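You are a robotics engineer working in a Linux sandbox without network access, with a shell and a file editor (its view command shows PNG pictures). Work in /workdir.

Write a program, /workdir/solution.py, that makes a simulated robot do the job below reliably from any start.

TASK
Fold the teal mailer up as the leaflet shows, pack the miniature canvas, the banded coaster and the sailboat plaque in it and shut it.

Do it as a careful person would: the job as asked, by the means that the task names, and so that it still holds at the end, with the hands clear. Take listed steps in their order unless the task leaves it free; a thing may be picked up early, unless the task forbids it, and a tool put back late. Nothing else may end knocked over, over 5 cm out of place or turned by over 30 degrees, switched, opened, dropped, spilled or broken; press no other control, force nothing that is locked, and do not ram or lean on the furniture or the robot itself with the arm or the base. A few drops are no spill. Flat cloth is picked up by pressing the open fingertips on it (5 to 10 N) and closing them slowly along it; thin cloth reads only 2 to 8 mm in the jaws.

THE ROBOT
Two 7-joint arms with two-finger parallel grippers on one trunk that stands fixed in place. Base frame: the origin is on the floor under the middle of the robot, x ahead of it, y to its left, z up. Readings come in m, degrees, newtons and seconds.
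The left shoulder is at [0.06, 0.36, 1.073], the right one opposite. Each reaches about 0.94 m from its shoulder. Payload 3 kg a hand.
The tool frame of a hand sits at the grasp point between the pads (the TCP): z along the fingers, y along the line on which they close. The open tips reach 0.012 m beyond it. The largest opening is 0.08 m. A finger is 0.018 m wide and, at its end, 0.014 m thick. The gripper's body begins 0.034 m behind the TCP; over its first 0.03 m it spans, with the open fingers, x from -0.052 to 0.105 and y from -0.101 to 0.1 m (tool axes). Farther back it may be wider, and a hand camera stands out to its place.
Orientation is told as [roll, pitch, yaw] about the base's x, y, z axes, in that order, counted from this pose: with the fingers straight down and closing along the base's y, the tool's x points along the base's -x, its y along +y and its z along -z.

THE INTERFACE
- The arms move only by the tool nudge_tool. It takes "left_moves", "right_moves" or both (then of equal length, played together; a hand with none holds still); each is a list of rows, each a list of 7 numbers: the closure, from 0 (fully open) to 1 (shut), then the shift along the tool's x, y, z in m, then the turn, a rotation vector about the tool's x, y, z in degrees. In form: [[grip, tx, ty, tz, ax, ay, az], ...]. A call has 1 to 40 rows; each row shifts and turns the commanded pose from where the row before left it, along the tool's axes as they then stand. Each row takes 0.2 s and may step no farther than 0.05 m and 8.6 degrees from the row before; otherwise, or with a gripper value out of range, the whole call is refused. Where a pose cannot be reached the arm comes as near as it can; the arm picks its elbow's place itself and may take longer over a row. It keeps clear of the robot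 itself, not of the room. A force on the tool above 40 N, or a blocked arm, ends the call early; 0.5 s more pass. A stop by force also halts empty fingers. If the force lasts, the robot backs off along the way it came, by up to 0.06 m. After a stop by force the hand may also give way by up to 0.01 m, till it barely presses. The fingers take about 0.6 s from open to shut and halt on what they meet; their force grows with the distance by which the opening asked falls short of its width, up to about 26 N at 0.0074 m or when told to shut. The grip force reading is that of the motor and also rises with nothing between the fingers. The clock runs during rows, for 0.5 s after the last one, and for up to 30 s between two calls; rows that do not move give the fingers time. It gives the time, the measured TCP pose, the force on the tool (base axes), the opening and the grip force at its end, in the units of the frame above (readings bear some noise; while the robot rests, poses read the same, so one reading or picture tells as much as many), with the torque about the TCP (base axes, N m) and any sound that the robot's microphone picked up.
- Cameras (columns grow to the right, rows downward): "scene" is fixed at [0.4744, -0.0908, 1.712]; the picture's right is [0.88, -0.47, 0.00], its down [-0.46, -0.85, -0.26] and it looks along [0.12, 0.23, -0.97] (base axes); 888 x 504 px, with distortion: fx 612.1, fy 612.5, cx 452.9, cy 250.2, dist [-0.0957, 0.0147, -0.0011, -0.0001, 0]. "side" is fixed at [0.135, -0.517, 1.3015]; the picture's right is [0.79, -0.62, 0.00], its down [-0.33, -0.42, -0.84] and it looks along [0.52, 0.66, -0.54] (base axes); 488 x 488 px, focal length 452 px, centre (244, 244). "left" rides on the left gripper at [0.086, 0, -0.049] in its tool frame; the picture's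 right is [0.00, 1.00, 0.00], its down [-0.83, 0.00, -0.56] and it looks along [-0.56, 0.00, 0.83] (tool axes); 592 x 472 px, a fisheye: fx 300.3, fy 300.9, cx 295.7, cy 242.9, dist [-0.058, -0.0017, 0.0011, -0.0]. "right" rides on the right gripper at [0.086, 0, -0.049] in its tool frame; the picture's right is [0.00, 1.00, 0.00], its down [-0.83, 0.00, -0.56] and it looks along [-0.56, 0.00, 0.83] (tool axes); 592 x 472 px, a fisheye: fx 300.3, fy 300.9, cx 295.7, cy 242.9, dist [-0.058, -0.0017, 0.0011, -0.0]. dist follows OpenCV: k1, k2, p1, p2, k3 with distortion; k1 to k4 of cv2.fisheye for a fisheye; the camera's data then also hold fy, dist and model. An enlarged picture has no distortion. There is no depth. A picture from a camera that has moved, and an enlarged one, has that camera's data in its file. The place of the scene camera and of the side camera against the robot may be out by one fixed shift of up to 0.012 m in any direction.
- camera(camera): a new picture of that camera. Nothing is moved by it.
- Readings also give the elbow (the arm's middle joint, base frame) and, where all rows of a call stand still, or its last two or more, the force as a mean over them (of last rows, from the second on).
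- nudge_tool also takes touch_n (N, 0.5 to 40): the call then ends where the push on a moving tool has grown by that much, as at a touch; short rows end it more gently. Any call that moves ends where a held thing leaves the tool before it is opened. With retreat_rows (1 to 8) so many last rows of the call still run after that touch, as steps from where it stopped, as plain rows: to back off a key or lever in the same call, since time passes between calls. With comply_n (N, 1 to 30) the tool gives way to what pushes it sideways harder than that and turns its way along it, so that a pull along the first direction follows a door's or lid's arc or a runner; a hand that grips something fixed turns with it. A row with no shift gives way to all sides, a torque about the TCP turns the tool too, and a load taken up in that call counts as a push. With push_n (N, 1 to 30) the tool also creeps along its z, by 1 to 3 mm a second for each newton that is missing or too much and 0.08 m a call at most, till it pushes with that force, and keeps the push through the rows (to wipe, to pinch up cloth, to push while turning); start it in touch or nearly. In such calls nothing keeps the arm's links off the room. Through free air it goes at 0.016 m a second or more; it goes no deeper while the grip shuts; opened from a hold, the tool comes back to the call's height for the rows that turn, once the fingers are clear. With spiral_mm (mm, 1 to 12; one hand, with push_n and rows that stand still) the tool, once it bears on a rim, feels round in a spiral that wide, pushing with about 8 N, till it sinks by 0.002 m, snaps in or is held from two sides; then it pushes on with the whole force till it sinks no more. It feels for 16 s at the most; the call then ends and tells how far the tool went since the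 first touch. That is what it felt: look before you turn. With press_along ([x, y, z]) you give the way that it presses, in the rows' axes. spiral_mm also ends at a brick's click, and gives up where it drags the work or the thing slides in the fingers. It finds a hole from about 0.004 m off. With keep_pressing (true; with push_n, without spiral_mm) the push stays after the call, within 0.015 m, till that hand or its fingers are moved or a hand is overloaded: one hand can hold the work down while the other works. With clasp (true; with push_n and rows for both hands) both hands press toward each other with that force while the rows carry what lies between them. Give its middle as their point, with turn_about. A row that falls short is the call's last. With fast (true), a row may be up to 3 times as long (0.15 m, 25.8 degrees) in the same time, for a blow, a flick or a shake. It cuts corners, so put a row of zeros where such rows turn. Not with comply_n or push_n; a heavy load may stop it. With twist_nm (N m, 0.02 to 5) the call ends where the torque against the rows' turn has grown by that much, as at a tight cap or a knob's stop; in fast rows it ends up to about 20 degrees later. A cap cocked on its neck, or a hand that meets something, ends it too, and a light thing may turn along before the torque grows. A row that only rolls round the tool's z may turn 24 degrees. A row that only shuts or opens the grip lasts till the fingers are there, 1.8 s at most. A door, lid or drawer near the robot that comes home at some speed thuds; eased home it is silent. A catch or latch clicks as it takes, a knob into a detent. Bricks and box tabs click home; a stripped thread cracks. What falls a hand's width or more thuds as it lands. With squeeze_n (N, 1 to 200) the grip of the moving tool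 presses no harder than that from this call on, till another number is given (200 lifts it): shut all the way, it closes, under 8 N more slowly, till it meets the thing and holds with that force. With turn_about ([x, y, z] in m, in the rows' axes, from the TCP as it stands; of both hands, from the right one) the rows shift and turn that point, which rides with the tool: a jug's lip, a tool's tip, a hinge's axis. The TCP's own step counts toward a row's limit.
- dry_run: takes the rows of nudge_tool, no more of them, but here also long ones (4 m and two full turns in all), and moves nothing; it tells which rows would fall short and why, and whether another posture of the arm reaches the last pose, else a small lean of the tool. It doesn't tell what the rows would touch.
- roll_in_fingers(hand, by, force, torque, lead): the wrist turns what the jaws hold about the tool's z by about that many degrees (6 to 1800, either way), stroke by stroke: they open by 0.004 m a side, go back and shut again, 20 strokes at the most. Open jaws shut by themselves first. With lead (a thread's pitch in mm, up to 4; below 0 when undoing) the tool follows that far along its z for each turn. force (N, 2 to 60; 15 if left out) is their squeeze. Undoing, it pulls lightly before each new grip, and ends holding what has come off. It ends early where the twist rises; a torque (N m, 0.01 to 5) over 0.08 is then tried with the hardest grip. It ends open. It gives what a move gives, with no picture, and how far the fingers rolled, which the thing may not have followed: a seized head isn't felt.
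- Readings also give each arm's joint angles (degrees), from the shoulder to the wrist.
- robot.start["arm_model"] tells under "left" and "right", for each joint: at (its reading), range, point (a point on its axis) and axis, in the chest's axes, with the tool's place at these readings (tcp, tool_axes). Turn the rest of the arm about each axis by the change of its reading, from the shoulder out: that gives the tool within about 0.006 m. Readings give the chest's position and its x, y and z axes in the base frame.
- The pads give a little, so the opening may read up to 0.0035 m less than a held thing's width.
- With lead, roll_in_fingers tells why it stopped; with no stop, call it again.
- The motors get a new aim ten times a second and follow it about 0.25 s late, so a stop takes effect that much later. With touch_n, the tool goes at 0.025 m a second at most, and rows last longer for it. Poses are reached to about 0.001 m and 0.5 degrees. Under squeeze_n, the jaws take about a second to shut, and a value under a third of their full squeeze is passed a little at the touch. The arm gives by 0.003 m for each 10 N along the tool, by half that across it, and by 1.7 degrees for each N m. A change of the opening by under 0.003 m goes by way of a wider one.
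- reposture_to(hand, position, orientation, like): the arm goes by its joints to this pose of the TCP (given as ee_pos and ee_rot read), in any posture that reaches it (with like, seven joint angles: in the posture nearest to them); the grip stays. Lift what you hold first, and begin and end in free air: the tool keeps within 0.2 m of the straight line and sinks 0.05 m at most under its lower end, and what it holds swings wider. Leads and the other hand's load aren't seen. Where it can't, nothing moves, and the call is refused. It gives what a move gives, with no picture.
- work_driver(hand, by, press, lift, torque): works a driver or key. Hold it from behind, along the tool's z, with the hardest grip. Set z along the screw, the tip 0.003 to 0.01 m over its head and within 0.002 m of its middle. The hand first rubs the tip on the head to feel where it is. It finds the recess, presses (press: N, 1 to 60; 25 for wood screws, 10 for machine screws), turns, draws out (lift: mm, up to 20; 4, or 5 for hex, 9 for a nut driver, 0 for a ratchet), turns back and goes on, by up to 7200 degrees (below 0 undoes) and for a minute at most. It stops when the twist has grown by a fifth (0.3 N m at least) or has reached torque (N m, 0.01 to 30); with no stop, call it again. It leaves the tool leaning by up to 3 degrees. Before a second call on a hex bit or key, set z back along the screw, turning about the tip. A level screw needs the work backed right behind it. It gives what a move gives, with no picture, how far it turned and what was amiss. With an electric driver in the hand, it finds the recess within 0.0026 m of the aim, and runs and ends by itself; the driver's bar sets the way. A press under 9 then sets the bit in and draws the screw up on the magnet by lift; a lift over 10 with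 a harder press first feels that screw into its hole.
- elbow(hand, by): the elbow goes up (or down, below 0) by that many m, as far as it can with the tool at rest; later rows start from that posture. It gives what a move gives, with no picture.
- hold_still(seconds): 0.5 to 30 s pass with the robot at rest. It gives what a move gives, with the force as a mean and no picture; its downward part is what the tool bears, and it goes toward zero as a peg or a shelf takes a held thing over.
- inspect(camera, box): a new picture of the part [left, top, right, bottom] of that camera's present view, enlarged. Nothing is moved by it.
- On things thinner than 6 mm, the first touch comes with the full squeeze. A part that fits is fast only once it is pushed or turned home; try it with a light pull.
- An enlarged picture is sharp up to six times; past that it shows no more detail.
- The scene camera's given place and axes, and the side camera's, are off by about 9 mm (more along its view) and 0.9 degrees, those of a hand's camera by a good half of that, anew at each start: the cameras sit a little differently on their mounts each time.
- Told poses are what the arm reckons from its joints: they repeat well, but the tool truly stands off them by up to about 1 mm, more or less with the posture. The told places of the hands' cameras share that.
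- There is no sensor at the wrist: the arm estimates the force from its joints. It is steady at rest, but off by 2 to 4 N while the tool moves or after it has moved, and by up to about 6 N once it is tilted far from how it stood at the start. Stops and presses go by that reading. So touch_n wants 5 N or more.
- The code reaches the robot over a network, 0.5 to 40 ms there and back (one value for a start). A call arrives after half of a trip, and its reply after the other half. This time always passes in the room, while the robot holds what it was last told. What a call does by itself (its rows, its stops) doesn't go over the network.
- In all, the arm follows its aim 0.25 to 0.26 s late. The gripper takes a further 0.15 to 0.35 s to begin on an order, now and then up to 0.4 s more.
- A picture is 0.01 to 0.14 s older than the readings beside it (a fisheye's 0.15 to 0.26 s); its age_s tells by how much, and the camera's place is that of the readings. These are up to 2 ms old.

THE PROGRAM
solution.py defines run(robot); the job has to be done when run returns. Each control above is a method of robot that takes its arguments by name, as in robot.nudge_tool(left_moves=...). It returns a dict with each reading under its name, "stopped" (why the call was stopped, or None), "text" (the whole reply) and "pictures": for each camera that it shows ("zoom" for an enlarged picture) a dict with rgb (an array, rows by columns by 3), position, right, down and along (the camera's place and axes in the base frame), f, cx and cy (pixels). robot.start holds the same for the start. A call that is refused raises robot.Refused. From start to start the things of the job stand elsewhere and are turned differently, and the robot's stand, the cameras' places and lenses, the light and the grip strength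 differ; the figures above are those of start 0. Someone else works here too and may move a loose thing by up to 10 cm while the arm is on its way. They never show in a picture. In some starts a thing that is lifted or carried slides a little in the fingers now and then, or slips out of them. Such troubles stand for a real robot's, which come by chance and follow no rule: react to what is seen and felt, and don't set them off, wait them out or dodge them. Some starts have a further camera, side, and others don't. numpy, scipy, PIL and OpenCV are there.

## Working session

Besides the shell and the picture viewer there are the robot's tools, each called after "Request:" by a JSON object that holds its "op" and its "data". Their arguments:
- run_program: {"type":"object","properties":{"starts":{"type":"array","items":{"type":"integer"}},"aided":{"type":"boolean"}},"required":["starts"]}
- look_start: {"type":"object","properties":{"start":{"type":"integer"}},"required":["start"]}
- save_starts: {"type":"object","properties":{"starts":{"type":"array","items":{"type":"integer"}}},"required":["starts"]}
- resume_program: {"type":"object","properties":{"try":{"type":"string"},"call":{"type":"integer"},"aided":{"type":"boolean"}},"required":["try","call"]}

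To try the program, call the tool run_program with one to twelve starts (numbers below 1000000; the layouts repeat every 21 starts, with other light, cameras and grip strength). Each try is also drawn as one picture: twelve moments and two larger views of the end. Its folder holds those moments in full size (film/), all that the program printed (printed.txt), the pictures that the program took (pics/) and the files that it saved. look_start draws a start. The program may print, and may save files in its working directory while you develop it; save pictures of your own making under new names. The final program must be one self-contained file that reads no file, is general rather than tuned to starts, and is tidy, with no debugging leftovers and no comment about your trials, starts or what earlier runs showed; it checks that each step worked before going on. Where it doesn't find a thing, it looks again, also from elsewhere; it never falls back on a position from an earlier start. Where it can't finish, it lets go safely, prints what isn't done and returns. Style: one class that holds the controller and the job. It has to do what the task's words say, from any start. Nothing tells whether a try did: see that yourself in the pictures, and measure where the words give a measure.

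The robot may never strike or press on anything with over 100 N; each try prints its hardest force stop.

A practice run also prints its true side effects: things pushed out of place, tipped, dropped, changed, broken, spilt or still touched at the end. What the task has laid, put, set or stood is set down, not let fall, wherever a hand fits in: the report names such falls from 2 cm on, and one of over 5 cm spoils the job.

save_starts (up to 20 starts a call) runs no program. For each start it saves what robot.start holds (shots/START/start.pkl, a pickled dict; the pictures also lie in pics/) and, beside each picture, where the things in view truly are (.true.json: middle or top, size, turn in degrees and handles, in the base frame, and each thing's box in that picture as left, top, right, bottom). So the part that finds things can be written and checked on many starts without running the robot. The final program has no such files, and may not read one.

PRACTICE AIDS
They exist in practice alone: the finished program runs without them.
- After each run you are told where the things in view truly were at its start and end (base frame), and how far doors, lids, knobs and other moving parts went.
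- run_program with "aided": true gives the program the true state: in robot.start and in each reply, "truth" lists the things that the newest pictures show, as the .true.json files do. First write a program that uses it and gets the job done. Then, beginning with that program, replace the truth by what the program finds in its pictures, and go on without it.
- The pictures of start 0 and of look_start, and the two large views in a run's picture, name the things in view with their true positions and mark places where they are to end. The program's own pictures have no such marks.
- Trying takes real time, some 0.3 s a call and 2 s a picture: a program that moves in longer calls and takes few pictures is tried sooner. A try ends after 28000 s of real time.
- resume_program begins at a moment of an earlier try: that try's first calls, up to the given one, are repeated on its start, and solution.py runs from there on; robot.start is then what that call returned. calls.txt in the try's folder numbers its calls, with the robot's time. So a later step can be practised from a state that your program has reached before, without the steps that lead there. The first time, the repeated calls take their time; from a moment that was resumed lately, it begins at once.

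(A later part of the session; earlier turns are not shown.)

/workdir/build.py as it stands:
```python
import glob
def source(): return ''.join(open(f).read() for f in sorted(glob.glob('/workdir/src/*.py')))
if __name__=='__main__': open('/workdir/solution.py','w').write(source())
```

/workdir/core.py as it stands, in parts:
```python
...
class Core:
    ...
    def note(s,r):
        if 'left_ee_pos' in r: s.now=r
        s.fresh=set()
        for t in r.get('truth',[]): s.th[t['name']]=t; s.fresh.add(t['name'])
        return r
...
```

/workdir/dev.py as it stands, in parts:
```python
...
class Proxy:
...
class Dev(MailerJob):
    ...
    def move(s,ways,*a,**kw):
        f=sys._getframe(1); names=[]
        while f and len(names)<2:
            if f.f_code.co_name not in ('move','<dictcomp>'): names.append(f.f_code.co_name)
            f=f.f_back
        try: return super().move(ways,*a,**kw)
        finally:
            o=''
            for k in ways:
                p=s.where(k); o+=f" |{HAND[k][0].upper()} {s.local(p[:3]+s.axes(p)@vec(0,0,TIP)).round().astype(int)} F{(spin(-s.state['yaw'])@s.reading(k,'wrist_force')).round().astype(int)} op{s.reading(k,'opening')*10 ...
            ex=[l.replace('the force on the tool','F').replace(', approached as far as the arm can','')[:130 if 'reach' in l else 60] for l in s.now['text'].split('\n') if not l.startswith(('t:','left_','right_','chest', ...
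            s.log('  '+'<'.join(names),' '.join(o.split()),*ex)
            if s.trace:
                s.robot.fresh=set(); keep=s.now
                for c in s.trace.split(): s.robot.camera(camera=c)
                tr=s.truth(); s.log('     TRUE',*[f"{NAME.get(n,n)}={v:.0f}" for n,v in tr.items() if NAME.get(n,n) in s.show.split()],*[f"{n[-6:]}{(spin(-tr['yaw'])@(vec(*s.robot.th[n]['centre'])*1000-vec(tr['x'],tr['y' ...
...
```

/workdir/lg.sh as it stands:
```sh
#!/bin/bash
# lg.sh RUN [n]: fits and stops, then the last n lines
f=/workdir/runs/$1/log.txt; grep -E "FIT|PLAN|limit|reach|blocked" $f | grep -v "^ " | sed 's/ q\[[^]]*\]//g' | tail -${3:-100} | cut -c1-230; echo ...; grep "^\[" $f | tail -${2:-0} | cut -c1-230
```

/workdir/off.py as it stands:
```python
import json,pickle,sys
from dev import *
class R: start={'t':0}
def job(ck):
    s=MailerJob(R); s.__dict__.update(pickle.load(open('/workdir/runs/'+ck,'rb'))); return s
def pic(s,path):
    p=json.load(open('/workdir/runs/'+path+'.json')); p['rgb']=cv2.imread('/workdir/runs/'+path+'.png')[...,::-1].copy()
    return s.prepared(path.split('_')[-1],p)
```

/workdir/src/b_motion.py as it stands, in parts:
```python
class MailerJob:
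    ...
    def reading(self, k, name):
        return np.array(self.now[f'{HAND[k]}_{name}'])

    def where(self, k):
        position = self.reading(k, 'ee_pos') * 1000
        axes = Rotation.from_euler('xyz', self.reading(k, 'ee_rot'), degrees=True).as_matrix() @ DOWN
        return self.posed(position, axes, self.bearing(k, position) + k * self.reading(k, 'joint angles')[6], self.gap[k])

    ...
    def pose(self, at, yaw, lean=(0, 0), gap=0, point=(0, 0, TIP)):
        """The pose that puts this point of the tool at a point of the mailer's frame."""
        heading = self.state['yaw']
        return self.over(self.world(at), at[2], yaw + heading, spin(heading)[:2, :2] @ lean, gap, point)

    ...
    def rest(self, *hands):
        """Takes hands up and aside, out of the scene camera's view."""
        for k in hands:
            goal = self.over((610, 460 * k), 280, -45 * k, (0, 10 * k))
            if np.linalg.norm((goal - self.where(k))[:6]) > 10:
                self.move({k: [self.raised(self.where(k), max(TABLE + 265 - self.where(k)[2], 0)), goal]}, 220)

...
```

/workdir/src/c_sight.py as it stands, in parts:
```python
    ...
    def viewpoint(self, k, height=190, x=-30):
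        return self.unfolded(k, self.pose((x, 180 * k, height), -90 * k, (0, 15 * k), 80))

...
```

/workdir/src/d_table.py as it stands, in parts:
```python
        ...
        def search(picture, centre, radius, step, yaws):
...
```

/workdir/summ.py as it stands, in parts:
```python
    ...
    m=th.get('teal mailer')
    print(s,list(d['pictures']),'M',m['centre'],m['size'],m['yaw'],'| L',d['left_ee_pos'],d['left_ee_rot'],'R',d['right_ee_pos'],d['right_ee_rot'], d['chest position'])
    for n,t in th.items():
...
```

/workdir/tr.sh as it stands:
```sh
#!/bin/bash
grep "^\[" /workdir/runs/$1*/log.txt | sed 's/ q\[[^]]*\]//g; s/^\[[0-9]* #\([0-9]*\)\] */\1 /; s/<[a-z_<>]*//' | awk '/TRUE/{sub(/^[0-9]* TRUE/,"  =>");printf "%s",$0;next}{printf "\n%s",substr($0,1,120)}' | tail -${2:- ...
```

Request:
{"op": "run_program", "data": {"starts": [1,3,4,6,7,9], "aided": true}}

```text
start 1: the program ran to its end; ended at 135 s after 77 calls; force stops 1, the hardest at 40 N; side effects: mailer left inner is still touched; picture: runs/108_start1/film.png
truly, at the start (base frame, m): teal mailer middle [0.404, 0.127, 0.741], turned -103.0 degrees; miniature canvas middle [0.464, -0.141, 0.748], turned 70.0 degrees; teal mailer inside top [0.408, 0.126, 0.743], turned -103.0 degrees; banded coaster middle [0.562, -0.166, 0.748], turned -116.0 degrees; sailboat plaque middle [0.626, -0.084, 0.749], turned 150.0 degrees; teal mailer left lid wing middle [0.594, 0.188, 0.741], turned to 0.0 degrees (shut 90.0, open 0.0); teal mailer left back ear middle [0.513, 0.219, 0.741], turned to 0.0 degrees (shut 90.0, open 0.0); teal mailer left wall top middle [0.44, 0.278, 0.741], turned to 0.0 degrees (shut 90.0, open 0.0); teal mailer left inner wall middle [0.448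, 0.308, 0.741], turned to 0.0 degrees (shut 90.0, open 0.0); teal mailer lid middle [0.569, 0.087, 0.741], turned to -0.0 degrees (shut 90.0, open 0.0); teal mailer left outer wall middle [0.433, 0.246, 0.741], turned to -0.0 degrees (shut 90.0, open 0.0); teal mailer back wall middle [0.488, 0.107, 0.741], turned to -0.0 degrees (shut 90.0, open 0.0); teal mailer tuck flap middle [0.647, 0.069, 0.741], turned to -0.0 degrees (shut 90.0, open 0.0); mailer leaflet middle [0.818, 0.042, 0.873], turned -96.0 degrees; teal mailer right lid wing middle [0.546, -0.013, 0.741], turned to 0.0 degrees (shut 90.0, open 0.0); holed disc middle [0.535, 0.459, 0.75], turned -90.0 degrees
truly, at the end (base frame, m): teal mailer middle [0.454, 0.14, 0.742], turned -89.0 degrees; miniature canvas middle [0.464, -0.141, 0.748], turned 70.0 degrees; teal mailer inside top [0.458, 0.14, 0.743], turned -89.0 degrees; banded coaster middle [0.562, -0.166, 0.748], turned -116.0 degrees; sailboat plaque middle [0.626, -0.084, 0.749], turned 150.0 degrees; teal mailer left inner wall middle [0.452, 0.327, 0.741], turned to 0.3 degrees (shut 90.0, open 0.0); teal mailer left wall top middle [0.453, 0.295, 0.742], turned to -0.3 degrees (shut 90.0, open 0.0); teal mailer front wall middle [0.374, 0.139, 0.757], turned to 33.5 degrees (shut 90.0, open 0.0); teal mailer left outer wall middle [0.453, 0.263, 0.742], turned to 0.0 degrees (shut 90.0, open 0.0); teal mailer left back ear middle [0.52, 0.256, 0.767], turned to 0.1 degrees (shut 90.0, open 0.0); teal mailer left front ear middle [0.373, 0.254, 0.757], turned to -0.8 degrees (shut 90.0, open 0.0); teal mailer right front ear middle [0.376, 0.024, 0.756], turned to -0.8 degrees (shut 90.0, open 0.0); teal mailer left lid wing middle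 [0.551, 0.244, 0.847], turned to 0.0 degrees (shut 90.0, open 0.0); teal mailer back wall middle [0.522, 0.141, 0.768], turned to 66.9 degrees (shut 90.0, open 0.0); teal mailer right outer wall middle [0.456, 0.018, 0.742], turned to 0.0 degrees (shut 90.0, open 0.0); holed disc middle [0.535, 0.459, 0.75], turned -90.0 degrees
truly, parts that move: teal mailer left lid wing turns from 90 (shut) to 0 (open) degrees: 0 at the start, 0 to 0.1 on the way, 0 at the end; teal mailer left back ear turns from 90 (shut) to 0 (open) degrees: 0 at the start, -0.2 to 0.2 on the way, 0.1 at the end; teal mailer left wall top turns from 90 (shut) to 0 (open) degrees: 0 at the start, -0.4 to 0.3 on the way, -0.3 at the end; teal mailer left inner wall turns from 90 (shut) to 0 (open) degrees: 0 at the start, 0 to 0.9 on the way, 0.3 at the end; teal mailer lid turns from 90 (shut) to 0 (open) degrees: -0 at the start, -0 to 3.2 on the way, 3.2 at the end; teal mailer left outer wall turns from 90 (shut) to 0 (open) degrees: -0 at the start, -1 to 0.4 on the way, 0 at the end; teal mailer back wall turns from 90 (shut) to 0 (open) degrees: -0 at the start, -0 to 86.4 on the way, 66.9 at the end; teal mailer tuck flap turns from 90 (shut) to 0 (open) degrees: -0 at the start, -0 to 0.2 on the way, 0.2 at the end
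FAILED crease_front 135 Blocked('stopped in row 4 (left hand): the force on the tool passed its limit at 40 N (the readings are from after the stop); the commanded pose is now the measured one')

start 3: the program ran to its end; ended at 106 s after 54 calls; force stops 0; side effects: none; picture: runs/108_start3/film.png
truly, at the start (base frame, m): teal mailer middle [0.465, 0.126, 0.741], turned 26.0 degrees; miniature canvas middle [0.7, -0.064, 0.748], turned 99.0 degrees; teal mailer inside top [0.464, 0.13, 0.743], turned 26.0 degrees; banded coaster middle [0.594, -0.056, 0.748], turned 111.0 degrees; sailboat plaque middle [0.509, -0.135, 0.749], turned -11.0 degrees; teal mailer right inner wall middle [0.633, 0.208, 0.741], turned to 0.0 degrees (shut 90.0, open 0.0); teal mailer right wall top middle [0.605, 0.194, 0.741], turned to 0.0 degrees (shut 90.0, open 0.0); teal mailer right back ear middle [0.532, 0.252, 0.741], turned to 0.0 degrees (shut 90.0, open 0.0); teal mailer right outer wall middle [0.575, 0.18, 0.741], turned to -0.0 degrees (shut 90.0, open 0.0); teal mailer right lid wing middle [0.483, 0.324, 0.741], turned to 0.0 degrees (shut 90.0, open 0.0); teal mailer right front ear middle [0.606, 0.101, 0.741], turned to -0.0 degrees (shut 90.0, open 0.0); mailer leaflet middle [0.889, 0.142, 0.873], turned -95.0 degrees; teal mailer back wall middle [0.428, 0.203, 0.741], turned to -0.0 degrees (shut 90.0, open 0.0); teal mailer lid middle [0.391, 0.278, 0.741], turned to -0.0 degrees (shut 90.0, open 0.0); holed disc middle [0.585, 0.509, 0.75], turned -90.0 degrees; teal mailer front wall middle [0.503, 0.049, 0.741], turned to 0.0 degrees (shut 90.0, open 0.0)
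truly, at the end (base frame, m): teal mailer middle [0.376, 0.122, 0.742], turned -81.0 degrees; miniature canvas middle [0.7, -0.064, 0.748], turned 99.0 degrees; teal mailer inside top [0.38, 0.122, 0.743], turned -81.0 degrees; banded coaster middle [0.594, -0.056, 0.748], turned 111.0 degrees; sailboat plaque middle [0.509, -0.135, 0.749], turned -11.0 degrees; teal mailer right outer wall middle [0.394, 0.001, 0.742], turned to -0.0 degrees (shut 90.0, open 0.0); teal mailer right wall top middle [0.399, -0.031, 0.742], turned to 0.4 degrees (shut 90.0, open 0.0); teal mailer right front ear middle [0.31, -0.004, 0.742], turned to 0.0 degrees (shut 90.0, open 0.0); teal mailer right inner wall middle [0.404, -0.063, 0.742], turned to -0.0 degrees (shut 90.0, open 0.0); teal mailer right back ear middle [0.476, 0.021, 0.742], turned to 0.1 degrees (shut 90.0, open 0.0); teal mailer front wall middle [0.292, 0.109, 0.742], turned to 0.1 degrees (shut 90.0, open 0.0); teal mailer back wall middle [0.461, 0.135, 0.742], turned to -0.0 degrees (shut 90.0, open 0.0); holed disc middle [0.585, 0.509, 0.75], turned -90.0 degrees; teal mailer right lid wing middle [0.56, 0.045, 0.742], turned to 0.1 degrees (shut 90.0, open 0.0); teal mailer lid middle [0.544, 0.147, 0.742], turned to 0.0 degrees (shut 90.0, open 0.0); spacer tube middle [0.42, 0.588, 0.787], turned -90.0 degrees
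truly, parts that move: teal mailer right inner wall turns from 90 (shut) to 0 (open) degrees: 0 at the start, 0 to 0 on the way, -0 at the end; teal mailer right wall top turns from 90 (shut) to 0 (open) degrees: 0 at the start, 0 to 0.4 on the way, 0.4 at the end; teal mailer right back ear turns from 90 (shut) to 0 (open) degrees: 0 at the start, 0 to 0.1 on the way, 0.1 at the end; teal mailer right outer wall turns from 90 (shut) to 0 (open) degrees: -0 at the start, -0 to -0 on the way, -0 at the end; teal mailer right lid wing turns from 90 (shut) to 0 (open) degrees: 0 at the start, 0 to 0.1 on the way, 0.1 at the end; teal mailer right front ear turns from 90 (shut) to 0 (open) degrees: -0 at the start, -0 to 0.1 on the way, 0 at the end; teal mailer back wall turns from 90 (shut) to 0 (open) degrees: -0 at the start, -0 to -0 on the way, -0 at the end; teal mailer lid turns from 90 (shut) to 0 (open) degrees: -0 at the start, -0 to -0 on the way, 0 at the end
FAILED slide_to_brink 106 RuntimeError('the blank lies out of reach')

start 4: the program ran to its end; ended at 301 s after 175 calls; force stops 0; side effects: mailer front is still touched; mailer right inner is still touched; picture: runs/108_start4/film.png
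truly, at the start (base frame, m): teal mailer middle [0.405, 0.165, 0.741], turned -60.0 degrees; miniature canvas middle [0.628, 0.031, 0.748], turned 78.0 degrees; teal mailer inside top [0.408, 0.167, 0.743], turned -60.0 degrees; banded coaster middle [0.694, -0.065, 0.748], turned -171.0 degrees; sailboat plaque middle [0.433, -0.156, 0.749], turned 130.0 degrees; teal mailer right inner wall middle [0.498, 0.003, 0.741], turned to 0.0 degrees (shut 90.0, open 0.0); teal mailer left lid wing middle [0.501, 0.339, 0.741], turned to 0.0 degrees (shut 90.0, open 0.0); teal mailer left back ear middle [0.421, 0.306, 0.741], turned to 0.0 degrees (shut 90.0, open 0.0); teal mailer right wall top middle [0.482, 0.031, 0.741], turned to 0.0 degrees (shut 90.0, open 0.0); teal mailer lid middle [0.552, 0.249, 0.741], turned to -0.0 degrees (shut 90.0, open 0.0); teal mailer back wall middle [0.479, 0.208, 0.741], turned to -0.0 degrees (shut 90.0, open 0.0); teal mailer tuck flap middle [0.621, 0.289, 0.741], turned to -0.0 degrees (shut 90.0, open 0.0); teal mailer right outer wall middle [0.466, 0.059, 0.741], turned to -0.0 degrees (shut 90.0, open 0.0); teal mailer right front ear middle [0.389, 0.023, 0.741], turned to -0.0 degrees (shut 90.0, open 0.0); teal mailer left outer wall middle [0.344, 0.271, 0.741], turned to -0.0 degrees (shut 90.0, open 0.0); holed disc middle [0.535, 0.459, 0.75], turned -90.0 degrees
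truly, at the end (base frame, m): teal mailer middle [0.513, 0.095, 0.742], turned -88.0 degrees; miniature canvas middle [0.628, 0.031, 0.748], turned 78.0 degrees; teal mailer inside top [0.517, 0.095, 0.744], turned -88.0 degrees; banded coaster middle [0.694, -0.065, 0.748], turned -171.0 degrees; sailboat plaque middle [0.433, -0.156, 0.749], turned 130.0 degrees; teal mailer right inner wall middle [0.518, -0.042, 0.824], turned to 8.7 degrees (shut 90.0, open 0.0); teal mailer left front ear middle [0.476, 0.191, 0.769], turned to 73.3 degrees (shut 90.0, open 0.0); teal mailer right wall top middle [0.517, -0.034, 0.793], turned to 13.5 degrees (shut 90.0, open 0.0); teal mailer front wall middle [0.456, 0.093, 0.771], turned to 89.5 degrees (shut 90.0, open 0.0); teal mailer right outer wall middle [0.517, -0.016, 0.766], turned to 53.6 degrees (shut 90.0, open 0.0); teal mailer right back ear middle [0.562, -0.001, 0.777], turned to 71.2 degrees (shut 90.0, open 0.0); teal mailer right front ear middle [0.484, 0.002, 0.771], turned to 86.5 degrees (shut 90.0, open 0.0); teal mailer left outer wall middle [0.508, 0.217, 0.742], turned to 0.9 degrees (shut 90.0, open 0.0); teal mailer right lid wing middle [0.615, -0.004, 0.849], turned to 0.4 degrees (shut 90.0, open 0.0); teal mailer left back ear middle [0.555, 0.196, 0.776], turned to 66.7 degrees (shut 90.0, open 0.0); teal mailer left wall top middle [0.507, 0.249, 0.742], turned to 1.1 degrees (shut 90.0, open 0.0)
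truly, parts that move: teal mailer right inner wall turns from 90 (shut) to 0 (open) degrees: 0 at the start, 0 to 8.7 on the way, 8.7 at the end; teal mailer left lid wing turns from 90 (shut) to 0 (open) degrees: 0 at the start, 0 to 0.1 on the way, 0 at the end; teal mailer left back ear turns from 90 (shut) to 0 (open) degrees: 0 at the start, -0.3 to 119.4 on the way, 66.7 at the end; teal mailer right wall top turns from 90 (shut) to 0 (open) degrees: 0 at the start, -0.4 to 13.5 on the way, 13.5 at the end; teal mailer lid turns from 90 (shut) to 0 (open) degrees: -0 at the start, -0 to 2.9 on the way, 2.9 at the end; teal mailer back wall turns from 90 (shut) to 0 (open) degrees: -0 at the start, -0 to 87.7 on the way, 68 at the end; teal mailer tuck flap turns from 90 (shut) to 0 (open) degrees: -0 at the start, -0 to 0.2 on the way, 0.2 at the end; teal mailer right outer wall turns from 90 (shut) to 0 (open) degrees: -0 at the start, -1.7 to 53.6 on the way, 53.6 at the end
FAILED fold_side(-1) 301 Blocked('a pose was out of reach')

start 6: the program ran to its end; ended at 302 s after 174 calls; force stops 0; side effects: mailer right inner is still touched; picture: runs/108_start6/film.png
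truly, at the start (base frame, m): teal mailer middle [0.556, 0.154, 0.741], turned -153.0 degrees; miniature canvas middle [0.71, -0.176, 0.748], turned -135.0 degrees; teal mailer inside top [0.558, 0.151, 0.743], turned -153.0 degrees; banded coaster middle [0.439, -0.198, 0.748], turned -29.0 degrees; sailboat plaque middle [0.554, -0.176, 0.749], turned 71.0 degrees; teal mailer front wall middle [0.518, 0.23, 0.741], turned to 0.0 degrees (shut 90.0, open 0.0); teal mailer right front ear middle [0.415, 0.178, 0.741], turned to -0.0 degrees (shut 90.0, open 0.0); teal mailer right outer wall middle [0.446, 0.099, 0.741], turned to -0.0 degrees (shut 90.0, open 0.0); teal mailer right wall top middle [0.417, 0.085, 0.741], turned to 0.0 degrees (shut 90.0, open 0.0); teal mailer back wall middle [0.594, 0.078, 0.741], turned to -0.0 degrees (shut 90.0, open 0.0); teal mailer left front ear middle [0.621, 0.281, 0.741], turned to -0.0 degrees (shut 90.0, open 0.0); teal mailer right back ear middle [0.491, 0.027, 0.741], turned to 0.0 degrees (shut 90.0, open 0.0); teal mailer right inner wall middle [0.389, 0.07, 0.741], turned to 0.0 degrees (shut 90.0, open 0.0); teal mailer tuck flap middle [0.668, -0.069, 0.741], turned to -0.0 degrees (shut 90.0, open 0.0); teal mailer left outer wall middle [0.665, 0.209, 0.741], turned to -0.0 degrees (shut 90.0, open 0.0); teal mailer right lid wing middle [0.54, -0.045, 0.741], turned to 0.0 degrees (shut 90.0, open 0.0)
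truly, at the end (base frame, m): teal mailer middle [0.512, 0.1, 0.742], turned -82.0 degrees; miniature canvas middle [0.71, -0.176, 0.748], turned -135.0 degrees; teal mailer inside top [0.516, 0.1, 0.743], turned -82.0 degrees; banded coaster middle [0.439, -0.198, 0.748], turned -29.0 degrees; sailboat plaque middle [0.554, -0.176, 0.749], turned 71.0 degrees; teal mailer right inner wall middle [0.538, -0.085, 0.741], turned to 0.5 degrees (shut 90.0, open 0.0); teal mailer right wall top middle [0.533, -0.054, 0.741], turned to -0.5 degrees (shut 90.0, open 0.0); teal mailer right outer wall middle [0.529, -0.021, 0.741], turned to -0.0 degrees (shut 90.0, open 0.0); teal mailer right front ear middle [0.486, -0.001, 0.774], turned to 75.0 degrees (shut 90.0, open 0.0); teal mailer right back ear middle [0.572, 0.007, 0.776], turned to 65.8 degrees (shut 90.0, open 0.0); teal mailer left front ear middle [0.434, 0.205, 0.768], turned to -1.0 degrees (shut 90.0, open 0.0); teal mailer right lid wing middle [0.625, 0.011, 0.847], turned to 0.1 degrees (shut 90.0, open 0.0); teal mailer left wall top middle [0.491, 0.253, 0.742], turned to -0.5 degrees (shut 90.0, open 0.0); teal mailer left outer wall middle [0.495, 0.221, 0.742], turned to 0.0 degrees (shut 90.0, open 0.0); teal mailer left inner wall middle [0.487, 0.285, 0.742], turned to 0.4 degrees (shut 90.0, open 0.0); teal mailer front wall middle [0.449, 0.091, 0.769], turned to 76.2 degrees (shut 90.0, open 0.0)
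truly, parts that move: teal mailer front wall turns from 90 (shut) to 0 (open) degrees: 0 at the start, -36.8 to 142.6 on the way, 76.2 at the end; teal mailer right front ear turns from 90 (shut) to 0 (open) degrees: -0 at the start, -12.5 to 134.2 on the way, 75 at the end; teal mailer right outer wall turns from 90 (shut) to 0 (open) degrees: -0 at the start, -2.2 to 0.7 on the way, -0 at the end; teal mailer right wall top turns from 90 (shut) to 0 (open) degrees: 0 at the start, -0.5 to 1.5 on the way, -0.5 at the end; teal mailer back wall turns from 90 (shut) to 0 (open) degrees: -0 at the start, -0 to 87.6 on the way, 66.3 at the end; teal mailer left front ear turns from 90 (shut) to 0 (open) degrees: -0 at the start, -12.5 to 0.1 on the way, -1 at the end; teal mailer right back ear turns from 90 (shut) to 0 (open) degrees: 0 at the start, 0 to 118.2 on the way, 65.8 at the end; teal mailer right inner wall turns from 90 (shut) to 0 (open) degrees: 0 at the start, 0 to 1.3 on the way, 0.5 at the end
FAILED fold_ears 302 Blocked('a pose was out of reach')

start 7: the program ran to its end; ended at 404 s after 245 calls; force stops 1, the hardest at 40 N; side effects: mailer front is still touched; mailer left side is still touched; mailer left inner is still touched; picture: runs/108_start7/film.png
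truly, at the start (base frame, m): teal mailer middle [0.395, 0.149, 0.741], turned -118.0 degrees; miniature canvas middle [0.493, -0.161, 0.748], turned -142.0 degrees; teal mailer inside top [0.398, 0.147, 0.743], turned -118.0 degrees; banded coaster middle [0.552, -0.061, 0.748], turned 154.0 degrees; sailboat plaque middle [0.366, -0.127, 0.749], turned -178.0 degrees; teal mailer left lid wing middle [0.593, 0.162, 0.741], turned to 0.0 degrees (shut 90.0, open 0.0); teal mailer left back ear middle [0.522, 0.212, 0.741], turned to 0.0 degrees (shut 90.0, open 0.0); mailer leaflet middle [0.842, 0.135, 0.873], turned -91.0 degrees; teal mailer left inner wall middle [0.481, 0.315, 0.741], turned to 0.0 degrees (shut 90.0, open 0.0); teal mailer left wall top middle [0.466, 0.287, 0.741], turned to 0.0 degrees (shut 90.0, open 0.0); teal mailer left outer wall middle [0.451, 0.258, 0.741], turned to -0.0 degrees (shut 90.0, open 0.0); teal mailer lid middle [0.545, 0.071, 0.741], turned to -0.0 degrees (shut 90.0, open 0.0); teal mailer tuck flap middle [0.616, 0.034, 0.741], turned to -0.0 degrees (shut 90.0, open 0.0); teal mailer back wall middle [0.471, 0.11, 0.741], turned to -0.0 degrees (shut 90.0, open 0.0); holed disc middle [0.535, 0.459, 0.75], turned -90.0 degrees; teal mailer left front ear middle [0.373, 0.29, 0.741], turned to -0.0 degrees (shut 90.0, open 0.0)
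truly, at the end (base frame, m): teal mailer middle [0.497, 0.125, 0.742], turned -87.0 degrees; miniature canvas middle [0.493, -0.161, 0.748], turned -142.0 degrees; teal mailer inside top [0.501, 0.125, 0.744], turned -87.0 degrees; banded coaster middle [0.59, -0.099, 0.748], turned 154.0 degrees; sailboat plaque middle [0.366, -0.127, 0.749], turned -178.0 degrees; teal mailer left wall top middle [0.491, 0.232, 0.799], turned to 76.6 degrees (shut 90.0, open 0.0); teal mailer left inner wall middle [0.492, 0.203, 0.813], turned to 3.9 degrees (shut 90.0, open 0.0); teal mailer right front ear middle [0.47, 0.034, 0.771], turned to 89.5 degrees (shut 90.0, open 0.0); teal mailer left outer wall middle [0.491, 0.227, 0.77], turned to 74.2 degrees (shut 90.0, open 0.0); teal mailer front wall middle [0.44, 0.122, 0.771], turned to 89.7 degrees (shut 90.0, open 0.0); teal mailer left back ear middle [0.527, 0.219, 0.772], turned to 86.5 degrees (shut 90.0, open 0.0); teal mailer left front ear middle [0.46, 0.214, 0.769], turned to 88.3 degrees (shut 90.0, open 0.0); teal mailer right inner wall middle [0.502, 0.039, 0.774], turned to 98.5 degrees (shut 90.0, open 0.0); teal mailer right wall top middle [0.502, 0.036, 0.802], turned to 80.7 degrees (shut 90.0, open 0.0); teal mailer right outer wall middle [0.502, 0.032, 0.772], turned to 89.6 degrees (shut 90.0, open 0.0); teal mailer left lid wing middle [0.563, 0.233, 0.854], turned to -0.0 degrees (shut 90.0, open 0.0)
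truly, parts that move: teal mailer left lid wing turns from 90 (shut) to 0 (open) degrees: 0 at the start, 0 to 0.1 on the way, -0 at the end; teal mailer left back ear turns from 90 (shut) to 0 (open) degrees: 0 at the start, -0.1 to 118.9 on the way, 86.5 at the end; teal mailer left inner wall turns from 90 (shut) to 0 (open) degrees: 0 at the start, -6.1 to 7.8 on the way, 3.9 at the end; teal mailer left wall top turns from 90 (shut) to 0 (open) degrees: 0 at the start, -0.7 to 99.6 on the way, 76.6 at the end; teal mailer left outer wall turns from 90 (shut) to 0 (open) degrees: -0 at the start, -1.4 to 74.2 on the way, 74.2 at the end; teal mailer lid turns from 90 (shut) to 0 (open) degrees: -0 at the start, -2.7 to 4 on the way, -2.7 at the end; teal mailer tuck flap turns from 90 (shut) to 0 (open) degrees: -0 at the start, -0 to 0.1 on the way, 0.1 at the end; teal mailer back wall turns from 90 (shut) to 0 (open) degrees: -0 at the start, -0 to 90.5 on the way, 83.1 at the end
FAILED fold_side(1) 404 Blocked('stopped in row 19 (left hand): the force on the tool passed its limit at 40 N (the readings are from after the stop); the commanded pose is now the measured one')

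start 9: the program ran to its end; ended at 260 s after 156 calls; force stops 1, the hardest at 44 N; side effects: mailer front is still touched; mailer right inner is still touched; picture: runs/108_start9/film.png
truly, at the start (base frame, m): teal mailer middle [0.386, 0.145, 0.741], turned -97.0 degrees; miniature canvas middle [0.359, -0.134, 0.748], turned 41.0 degrees; teal mailer inside top [0.39, 0.144, 0.743], turned -97.0 degrees; banded coaster middle [0.556, -0.099, 0.748], turned 23.0 degrees; sailboat plaque middle [0.49, -0.12, 0.749], turned 89.0 degrees; teal mailer left back ear middle [0.484, 0.248, 0.741], turned to 0.0 degrees (shut 90.0, open 0.0); teal mailer left lid wing middle [0.568, 0.225, 0.741], turned to 0.0 degrees (shut 90.0, open 0.0); teal mailer left wall top middle [0.406, 0.298, 0.741], turned to 0.0 degrees (shut 90.0, open 0.0); teal mailer left outer wall middle [0.401, 0.266, 0.741], turned to -0.0 degrees (shut 90.0, open 0.0); teal mailer left inner wall middle [0.41, 0.33, 0.741], turned to 0.0 degrees (shut 90.0, open 0.0); teal mailer back wall middle [0.471, 0.134, 0.741], turned to -0.0 degrees (shut 90.0, open 0.0); teal mailer lid middle [0.554, 0.123, 0.741], turned to -0.0 degrees (shut 90.0, open 0.0); holed disc middle [0.535, 0.459, 0.75], turned -90.0 degrees; teal mailer left front ear middle [0.317, 0.269, 0.741], turned to -0.0 degrees (shut 90.0, open 0.0); teal mailer tuck flap middle [0.634, 0.113, 0.741], turned to -0.0 degrees (shut 90.0, open 0.0); top knob middle [0.37, 0.464, 0.76], turned -90.0 degrees
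truly, at the end (base frame, m): teal mailer middle [0.461, 0.169, 0.761], turned -85.0 degrees; miniature canvas middle [0.359, -0.134, 0.748], turned 41.0 degrees; teal mailer inside top [0.465, 0.17, 0.763], turned -85.0 degrees; banded coaster middle [0.556, -0.099, 0.748], turned 23.0 degrees; sailboat plaque middle [0.49, -0.12, 0.749], turned 89.0 degrees; teal mailer right inner wall middle [0.473, 0.033, 0.83], turned to 2.2 degrees (shut 90.0, open 0.0); teal mailer left front ear middle [0.42, 0.266, 0.768], turned to 74.5 degrees (shut 90.0, open 0.0); teal mailer right wall top middle [0.474, 0.023, 0.8], turned to 91.8 degrees (shut 90.0, open 0.0); teal mailer front wall middle [0.404, 0.17, 0.789], turned to 89.5 degrees (shut 90.0, open 0.0); teal mailer right outer wall middle [0.472, 0.05, 0.789], turned to 2.7 degrees (shut 90.0, open 0.0); teal mailer right back ear middle [0.515, 0.084, 0.816], turned to 68.0 degrees (shut 90.0, open 0.0); teal mailer right front ear middle [0.417, 0.058, 0.813], turned to 5.8 degrees (shut 90.0, open 0.0); teal mailer left outer wall middle [0.451, 0.289, 0.741], turned to 12.3 degrees (shut 90.0, open 0.0); teal mailer left back ear middle [0.498, 0.277, 0.773], turned to 66.3 degrees (shut 90.0, open 0.0); teal mailer right lid wing middle [0.564, 0.1, 0.888], turned to 0.1 degrees (shut 90.0, open 0.0); teal mailer left wall top middle [0.448, 0.321, 0.742], turned to 1.0 degrees (shut 90.0, open 0.0)
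truly, parts that move: teal mailer left back ear turns from 90 (shut) to 0 (open) degrees: 0 at the start, -0.2 to 118.9 on the way, 66.3 at the end; teal mailer left lid wing turns from 90 (shut) to 0 (open) degrees: 0 at the start, 0 to 0.1 on the way, 0 at the end; teal mailer left wall top turns from 90 (shut) to 0 (open) degrees: 0 at the start, -0.8 to 1.1 on the way, 1 at the end; teal mailer left outer wall turns from 90 (shut) to 0 (open) degrees: -0 at the start, -1.6 to 14.7 on the way, 12.3 at the end; teal mailer left inner wall turns from 90 (shut) to 0 (open) degrees: 0 at the start, 0 to 1.2 on the way, 1.1 at the end; teal mailer back wall turns from 90 (shut) to 0 (open) degrees: -0 at the start, -0 to 87.1 on the way, 68.3 at the end; teal mailer lid turns from 90 (shut) to 0 (open) degrees: -0 at the start, -0 to 3.4 on the way, 3.4 at the end; teal mailer left front ear turns from 90 (shut) to 0 (open) degrees: -0 at the start, -17 to 133.3 on the way, 74.5 at the end
FAILED fold_side(-1) 260 Blocked('stopped in row 13 (right hand): the force on the tool passed its limit at 44 N (the readings are from after the stop); the commanded pose is now the measured one')
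```

```bash
cd /workdir
for n in 1 3; do echo "== $n"; ./lg.sh 108_start$n 5 7; done
```

```text
== 1
[26 #20] PLAN [404.8259 126.7819 -13.4672] [369. 130.   0.] [370. 130.   0.] [450. 140.   0.]
[60 #40] FIT raise_front True x=369 y=130 yaw=-0 F=0
[78 #50] FIT raise_front True x=375 y=129 yaw=2 F=80
[124 #71] FIT raise_back True x=450 y=139(-2) yaw=-0 F=89 B=66 lid=3
[135 #77]   crease_front<<module> |R [-78 6 38] F[1 0 2] op49.7 stopped in row 4 (left hand): F passed its limit at 40 N (th
dev.Blocked: stopped in row 4 (left hand): the force on the tool passed its limit at 40 N (the readings are from after the stop); the commanded pose is now the measured one
...
[131 #74]   press<hold_down |L [ -1 170 5] F[2 2 2] op79.6 q[ 36 24 -24 147 73 25 -148] stopped in row 9 (left hand): F changed by as much as was as
[132 #75]   stay<press |L [ 0 170 4] F[-4 0 26] op79.6 q[ 35 24 -24 147 73 25 -148]
[134 #76]   crease_front<<module> |R [-70 -54 33] F[ 2 -1 1] op49.7 q[ 42 31 6 125 -105 9 60]
[135 #77]   crease_front<<module> |R [-78 6 38] F[1 0 2] op49.7 q[ 44 34 12 121 -73 19 32] stopped in row 4 (left hand): F passed its limit at 40 N (th
[135 #77] Traceback (most recent call last):
== 3
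[27 #20] PLAN [464.3788 125.7964 116.1321] [416.5 130.    0. ] [420. 130.   0.] [490. 120.   0.]
RuntimeError: the blank lies out of reach
...
[101 #48]   slide_to_brink<<module> |R [ -59 -111 6] F[ 3 -4 10] op79.2 q[ 31 31 16 129 -33 37 -13]
[102 #49]   lift<slide_to_brink |R [ -61 -111 9] F[-1 0 -1] op79.9 q[ 32 30 16 130 -34 37 -12]
[102 #50]   lift<slide_to_brink |R [ -59 -111 46] F[ 0 1 -2] op79.9 q[ 30 25 19 131 -30 41 -16]
[105 #51]   travel<see_blank |R [-54 -86 230] F[-2 0 -1] op79.9 q[ 23 -7 25 142 19 36 -36]
[106 #54] Traceback (most recent call last):
```

```bash
cd /workdir; for n in 4 6; do echo "== $n"; ./lg.sh 108_start$n 5 12 | grep -v "^\[.*Trace"; done
```

```text
== 4
[173 #96] FIT crease_front True x=501 y=91 yaw=0 F=82
[187 #104] FIT fold_ear True x=501 y=91 yaw=0 eRB=64
[204 #112] FIT fold_ear True x=511 y=94 yaw=2 F=76 eRF=36(-38)
[221 #120] FIT fold_ear True x=511 y=94 yaw=2 eRF=35(-39)
[238 #128] FIT fold_ear True x=510 y=94 yaw=2 eRF=66(-8)
[243 #135] FIT fold_ears True x=510 y=94 yaw=2 eRF=66(-7)
[252 #143] FIT fold_ears True x=510 y=93 yaw=2 eRF=67(-7)
[265 #151] FIT fold_ear True x=510 y=93 yaw=2 eRF=68(-6) eLB=67
[282 #159] FIT fold_ear True x=512 y=93 yaw=2 eRF=69(-5) eLF=68(-5)
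[287 #166] FIT fold_ears True x=512 y=94 yaw=2 eRF=70(-4) eLF=69(-4)
[301 #175]   raise_side<fold_side |R [ 0 -138 90] F[-1 -2 2] op2.6 |L [-57 55 35] F[ 0 3 -2] op2.6 right hand out of reach: row 9 (row 9: the arm would meet the other arm; short by 0.011 m and 4.0 degrees)
dev.Blocked: a pose was out of reach
...
[297 #172]   raise_side<fold_side |R [ -1 -178 90] F[-2 0 -1] op60.0 q[-112 -38 127 132 105 80 -58]
[297 #173]   pinch<raise_side |R [ 1 -178 90] F[-2 0 -1] op60.0 q[-112 -38 127 132 104 80 -58]
[299 #174]   pinch<raise_side |R [ -1 -177 91] F[-2 0 -1] op2.6 q[-112 -38 127 132 105 80 -58]
[301 #175]   raise_side<fold_side |R [ 0 -138 90] F[-1 -2 2] op2.6 q[-84 -45 116 125 76 52 -20] |L [-57 55 35] F[ 0 3 -2] op2.6 q[ 58 22 -25 143 71 22 -121] right hand out of reach: row 9 (row 9: the arm would meet the other arm; 
== 6
[125 #81] FIT raise_front True x=413 y=120 yaw=-2 F=2
[144 #91] FIT raise_front True x=420 y=118 yaw=1 F=78
[192 #112] FIT raise_back True x=484 y=93 yaw=1 F=91 B=65 lid=3
[218 #126] FIT crease_front True x=486 y=93(+2) yaw=0 F=82
[232 #134] FIT fold_ear True x=486 y=93(+2) yaw=0 eRB=69
[251 #142] FIT fold_ear True x=503 y=98 yaw=6 eRF=10(+2)
[267 #150] FIT fold_ear True x=511 y=100 yaw=8 F=77 eRF=78(+3)
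[273 #157] FIT fold_ears True x=511 y=100 yaw=8 eRB=69(+3) eRF=78(+3)
[282 #165] FIT fold_ears True x=511 y=101 yaw=8 eRF=78(+3)
[297 #173] FIT fold_ear True x=511 y=101 yaw=8 eLB=69(+4)
[302 #174]   fold_ear<fold_ears |L [-98 144 107] F[0 0 2] op0.0 left hand out of reach: row 11 (row 11: joint 4 at its end (1 is at the shoulder); short by 0.011 m and 7.0 degrees)
dev.Blocked: a pose was out of reach
...
[294 #169]   fold_ear<fold_ears |L [ 12 133 99] F[0 0 0] op60.1 q[ 101 -60 -113 146 -83 19 12]
[296 #170]   look<fold_ear |L [-30 179 191] F[0 0 0] op79.9 q[ 83 -60 -82 152 -59 55 -34]
[297 #173] FIT fold_ear True x=511 y=101 yaw=8 eLB=69(+4)
[302 #174]   fold_ear<fold_ears |L [-98 144 107] F[0 0 2] op0.0 q[ 22 -1 9 174 26 -15 -2] left hand out of reach: row 11 (row 11: joint 4 at its end (1 is at the shoulder); short by 0.011 m and 7.0 degrees)
```

```bash
cd /workdir; cat > solution.py <<'E'
import sys; sys.path.insert(0,'/workdir'); import dev
from dev import *
def run(robot):
    s=Dev(Proxy(robot)); s.__dict__.update(pickle.load(open('/workdir/runs/108_start6/ck_crease_front.pkl','rb'))); s.state.update(x=511,y=101,yaw=8); s.gap={1:80,-1:80}
    def q(t): print(t,round(s.now['t'],1),s.reading(1,'joint angles').round(),s.where(1).round(),s.reading(1,'elbow'))
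    q('start')
    s.now=robot.elbow(hand='left',by=0.3); q('elbow'); print(s.now['text'][-200:])
    s.move({1:s.pose((0,120,110),-90,(0,15),80)}); q('down')
    s.move({1:s.viewpoint(1)}); q('view')
    s.now=robot.elbow(hand='left',by=0.3); q('elbow')
    s.move({1:s.pose((-60,120,110),0,(-24,6),80)}); q('ear')
    s.move({1:s.viewpoint(1)}); q('view')
    s.rest(1); q('rest')
    s.now=robot.reposture_to(hand='left',position=s.now['left_ee_pos'],orientation=s.now['left_ee_rot'],like=[10,8,-5,118,10,58,-55]); q('repost'); print(s.now['text'][-200:])
    s.move({1:s.viewpoint(1)}); q('view')
    s.move({1:s.pose((0,120,110),-90,(0,15),80)}); q('down')
E
```

```text
(no output)
```

Request:
{"op": "resume_program", "data": {"try": "108_start6", "call": 170}}

```text
start 6: the program ran to its end; ended at 317 s after 10 calls; force stops 0; side effects: mailer right inner is still touched; picture: runs/109_start6/film.png
truly, at the start (base frame, m): teal mailer middle [0.556, 0.154, 0.741], turned -153.0 degrees; miniature canvas middle [0.71, -0.176, 0.748], turned -135.0 degrees; teal mailer inside top [0.558, 0.151, 0.743], turned -153.0 degrees; banded coaster middle [0.439, -0.198, 0.748], turned -29.0 degrees; sailboat plaque middle [0.554, -0.176, 0.749], turned 71.0 degrees; teal mailer front wall middle [0.518, 0.23, 0.741], turned to 0.0 degrees (shut 90.0, open 0.0); teal mailer right front ear middle [0.415, 0.178, 0.741], turned to -0.0 degrees (shut 90.0, open 0.0); teal mailer right outer wall middle [0.446, 0.099, 0.741], turned to -0.0 degrees (shut 90.0, open 0.0); teal mailer right wall top middle [0.417, 0.085, 0.741], turned to 0.0 degrees (shut 90.0, open 0.0); teal mailer back wall middle [0.594, 0.078, 0.741], turned to -0.0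 degrees (shut 90.0, open 0.0); teal mailer left front ear middle [0.621, 0.281, 0.741], turned to -0.0 degrees (shut 90.0, open 0.0); teal mailer right back ear middle [0.491, 0.027, 0.741], turned to 0.0 degrees (shut 90.0, open 0.0); teal mailer right inner wall middle [0.389, 0.07, 0.741], turned to 0.0 degrees (shut 90.0, open 0.0); teal mailer tuck flap middle [0.668, -0.069, 0.741], turned to -0.0 degrees (shut 90.0, open 0.0); teal mailer left outer wall middle [0.665, 0.209, 0.741], turned to -0.0 degrees (shut 90.0, open 0.0); teal mailer right lid wing middle [0.54, -0.045, 0.741], turned to 0.0 degrees (shut 90.0, open 0.0)
truly, at the end (base frame, m): teal mailer middle [0.512, 0.1, 0.742], turned -82.0 degrees; miniature canvas middle [0.71, -0.176, 0.748], turned -135.0 degrees; teal mailer inside top [0.516, 0.1, 0.743], turned -82.0 degrees; banded coaster middle [0.439, -0.198, 0.748], turned -29.0 degrees; sailboat plaque middle [0.554, -0.176, 0.749], turned 71.0 degrees; teal mailer right inner wall middle [0.538, -0.085, 0.741], turned to 0.6 degrees (shut 90.0, open 0.0); teal mailer right wall top middle [0.533, -0.054, 0.741], turned to -0.5 degrees (shut 90.0, open 0.0); teal mailer right outer wall middle [0.529, -0.021, 0.741], turned to -0.0 degrees (shut 90.0, open 0.0); teal mailer right front ear middle [0.486, -0.001, 0.774], turned to 74.9 degrees (shut 90.0, open 0.0); teal mailer right back ear middle [0.572, 0.007, 0.776], turned to 65.8 degrees (shut 90.0, open 0.0); teal mailer left back ear middle [0.545, 0.206, 0.776], turned to 64.9 degrees (shut 90.0, open 0.0); teal mailer left lid wing middle [0.597, 0.216, 0.847], turned to -0.0 degrees (shut 90.0, open 0.0); teal mailer left front ear middle [0.434, 0.205, 0.768], turned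 to -1.0 degrees (shut 90.0, open 0.0); teal mailer left outer wall middle [0.496, 0.221, 0.742], turned to 0.0 degrees (shut 90.0, open 0.0); teal mailer left wall top middle [0.491, 0.253, 0.742], turned to -0.5 degrees (shut 90.0, open 0.0); teal mailer left inner wall middle [0.487, 0.285, 0.742], turned to 0.4 degrees (shut 90.0, open 0.0)
truly, parts that move: teal mailer front wall turns from 90 (shut) to 0 (open) degrees: 0 at the start, -36.8 to 142.6 on the way, 76.2 at the end; teal mailer right front ear turns from 90 (shut) to 0 (open) degrees: -0 at the start, -12.5 to 134.2 on the way, 74.9 at the end; teal mailer right outer wall turns from 90 (shut) to 0 (open) degrees: -0 at the start, -2.2 to 0.7 on the way, -0 at the end; teal mailer right wall top turns from 90 (shut) to 0 (open) degrees: 0 at the start, -0.5 to 1.5 on the way, -0.5 at the end; teal mailer back wall turns from 90 (shut) to 0 (open) degrees: -0 at the start, -0 to 87.6 on the way, 66.3 at the end; teal mailer left front ear turns from 90 (shut) to 0 (open) degrees: -0 at the start, -12.5 to 0.1 on the way, -1 at the end; teal mailer right back ear turns from 90 (shut) to 0 (open) degrees: 0 at the start, 0 to 118.2 on the way, 65.8 at the end; teal mailer right inner wall turns from 90 (shut) to 0 (open) degrees: 0 at the start, 0 to 1.3 on the way, 0.6 at the end
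start 296.1 [ 83. -60. -82. 152. -59.  55. -34.] [457. 278. 943. -82.  -2.  15.  80.] [0.106  0.6359 1.2421]
elbow 298.4 [ 39. -15. -32. 156.  12.  33. -84.] [457. 277. 943. -82.  -2.  15.  80.] [0.0749 0.404  1.3961]
.1, 68.3, 60.5, 120.0, -74.6, 40.8, -28.9]
right_elbow: [0.35, -0.4889, 1.1522]
chest position: [-0.0003, -0.0001, 1.0731]
chest axes: [[1.0, 0.0, 0.0003], [0.0, 1.0, 0.0001], [-0.0003, -0.0001, 1.0]]
down 299.6 [  49.    8.  -31.  147.   44.   26. -103.] [494. 223. 862. -82.  -2.  15.  80.] [0.1678 0.3    1.375 ]
view 301.5 [ 41. -16. -34. 157.  10.  32. -82.] [456. 276. 942. -82.  -2.  15.  80.] [0.0751 0.408  1.3962]
elbow 302.3 [ 41. -16. -34. 157.  10.  32. -82.] [456. 276. 942. -82.  -2.  15.  80.] [0.0751 0.408  1.3962]
ear 306.6 [-85.  -9. 113. 169.   6. -15.  31.] [429. 213. 862.   8. -24.   3.  80.] [0.1291 0.2743 1.38  ]
view 310.1 [ -9. -14.  19. 156.  32.  37. -99.] [455. 279. 942. -82.  -2.  15.  80.] [0.064  0.3341 1.3991]
rest 312.2 [-25.   6.  12. 117.  10.  60. -63.] [ 610.  462. 1032.  -45.    0.   10.   80.] [0.1689 0.3917 1.3789]
repost 313.7 [ -2.   6. -12. 117.  12.  60. -65.] [ 610.  462. 1032.  -45.    0.   10.   80.] [0.171  0.3804 1.3792]
 [-37.0, 68.1, 60.3, 120.0, -74.4, 40.6, -29.0]
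right_elbow: [0.35, -0.4879, 1.153]
chest position: [-0.0003, 0.0, 1.0731]
chest axes: [[1.0, 0.0, 0.0003], [0.0, 1.0, -0.0001], [-0.0003, 0.0001, 1.0]]
view 315.9 [ 11. -13.  -2. 156.  25.  36. -93.] [455. 278. 943. -82.  -2.  15.  80.] [0.0682 0.3619 1.399 ]
down 317.0 [ 16.   7.   1. 148.  36.  23. -97.] [494. 223. 862. -82.  -2.  15.  80.] [0.175  0.3249 1.3761]
```

```bash
cd /workdir; for n in 4 6; do grep "^\[" runs/108_start$n/log.txt | python3 -c "
import sys,re
last={}
for l in sys.stdin:
    for h,q in re.findall(r'\|([LR]) [^|]*?q\[([^]]*)\]',l):
        q=list(map(int,q.split()))
        if h not in last or abs(q[2]-last[h][2])>28 : print(re.search(r'#\d+\] +[a-z_]+',l)[0].replace('  ',' '),h,last.get(h,[])[:3],'->',q)
        last[h]=q
" | tail -14; echo; done
```

```text
#1]  survey R [] -> [34, -9, 11, 139, 15, 42, -55]
#18]  rest R [24, 16, 28] -> [-8, 5, -6, 118, 12, 60, -65]
#62]  pinch R [19, -7, 30] -> [60, 28, -4, 138, -33, -5, -3]
#64]  take_wall R [61, 28, -4] -> [29, 32, 25, 135, -28, 6, -16]
#93]  look R [11, 31, 40] -> [-62, 30, 89, 143, -30, 33, -40]
#97]  fold_ear R [-62, 30, 89] -> [-16, 49, 39, 125, -35, 0, -28]
#100]  fold_ear R [25, 33, 14] -> [-25, 36, 49, 140, -24, -5, -12]
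#101]  look R [-25, 36, 49] -> [-62, 31, 89, 142, -32, 35, -39]
#105]  fold_ear R [-62, 31, 89] -> [-74, -44, 135, 135, 110, 9, -35]
#109]  look R [-78, -27, 125] -> [-57, -7, 88, 142, 36, 36, -87]
#113]  fold_ear R [-57, -7, 88] -> [-71, -48, 131, 134, 110, 14, -36]
#121]  fold_ear R [-68, -18, 97] -> [-65, -54, 126, 136, 111, 20, -32]
#136]  hold_down R [-65, -28, 94] -> [-92, -41, 123, 128, 76, 47, -116]
#152]  fold_ear L [11, -10, -2] -> [77, 28, -41, 146, 150, 11, -104]

#117]  crease_front R [-2, 39, 40] -> [37, 30, 4, 125, -118, 4, 66]
#123]  look R [38, 24, 11] -> [-14, -3, 47, 145, 30, 32, -82]
#128]  fold_ear R [-6, 43, 40] -> [43, 31, 4, 125, 45, 3, -23]
#130]  fold_ear R [43, 31, 4] -> [-20, 33, 58, 139, 52, -5, -76]
#135]  fold_ear R [-14, -3, 46] -> [85, 32, -36, 151, -5, -17, 61]
#136]  fold_ear R [85, 32, -36] -> [-23, 52, 53, 128, -43, 23, 58]
#138]  fold_ear R [-23, 52, 53] -> [33, 17, -6, 152, -44, -18, 73]
#139]  look R [33, 17, -6] -> [-62, 46, 91, 142, -52, 44, -25]
#143]  fold_ear R [-62, 46, 91] -> [-24, 45, 56, 138, -113, 37, 118]
#147]  look R [-38, 42, 59] -> [-58, 57, 88, 134, -58, 53, -28]
#153]  look L [113, -30, -114] -> [73, -34, -72, 156, -30, 36, -55]
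#166]  fold_ear L [73, -34, -72] -> [135, -44, -135, 141, -23, -2, -53]
#170]  look L [101, -60, -113] -> [83, -60, -82, 152, -59, 55, -34]
#174]  fold_ear L [83, -60, -82] -> [22, -1, 9, 174, 26, -15, -2]
```

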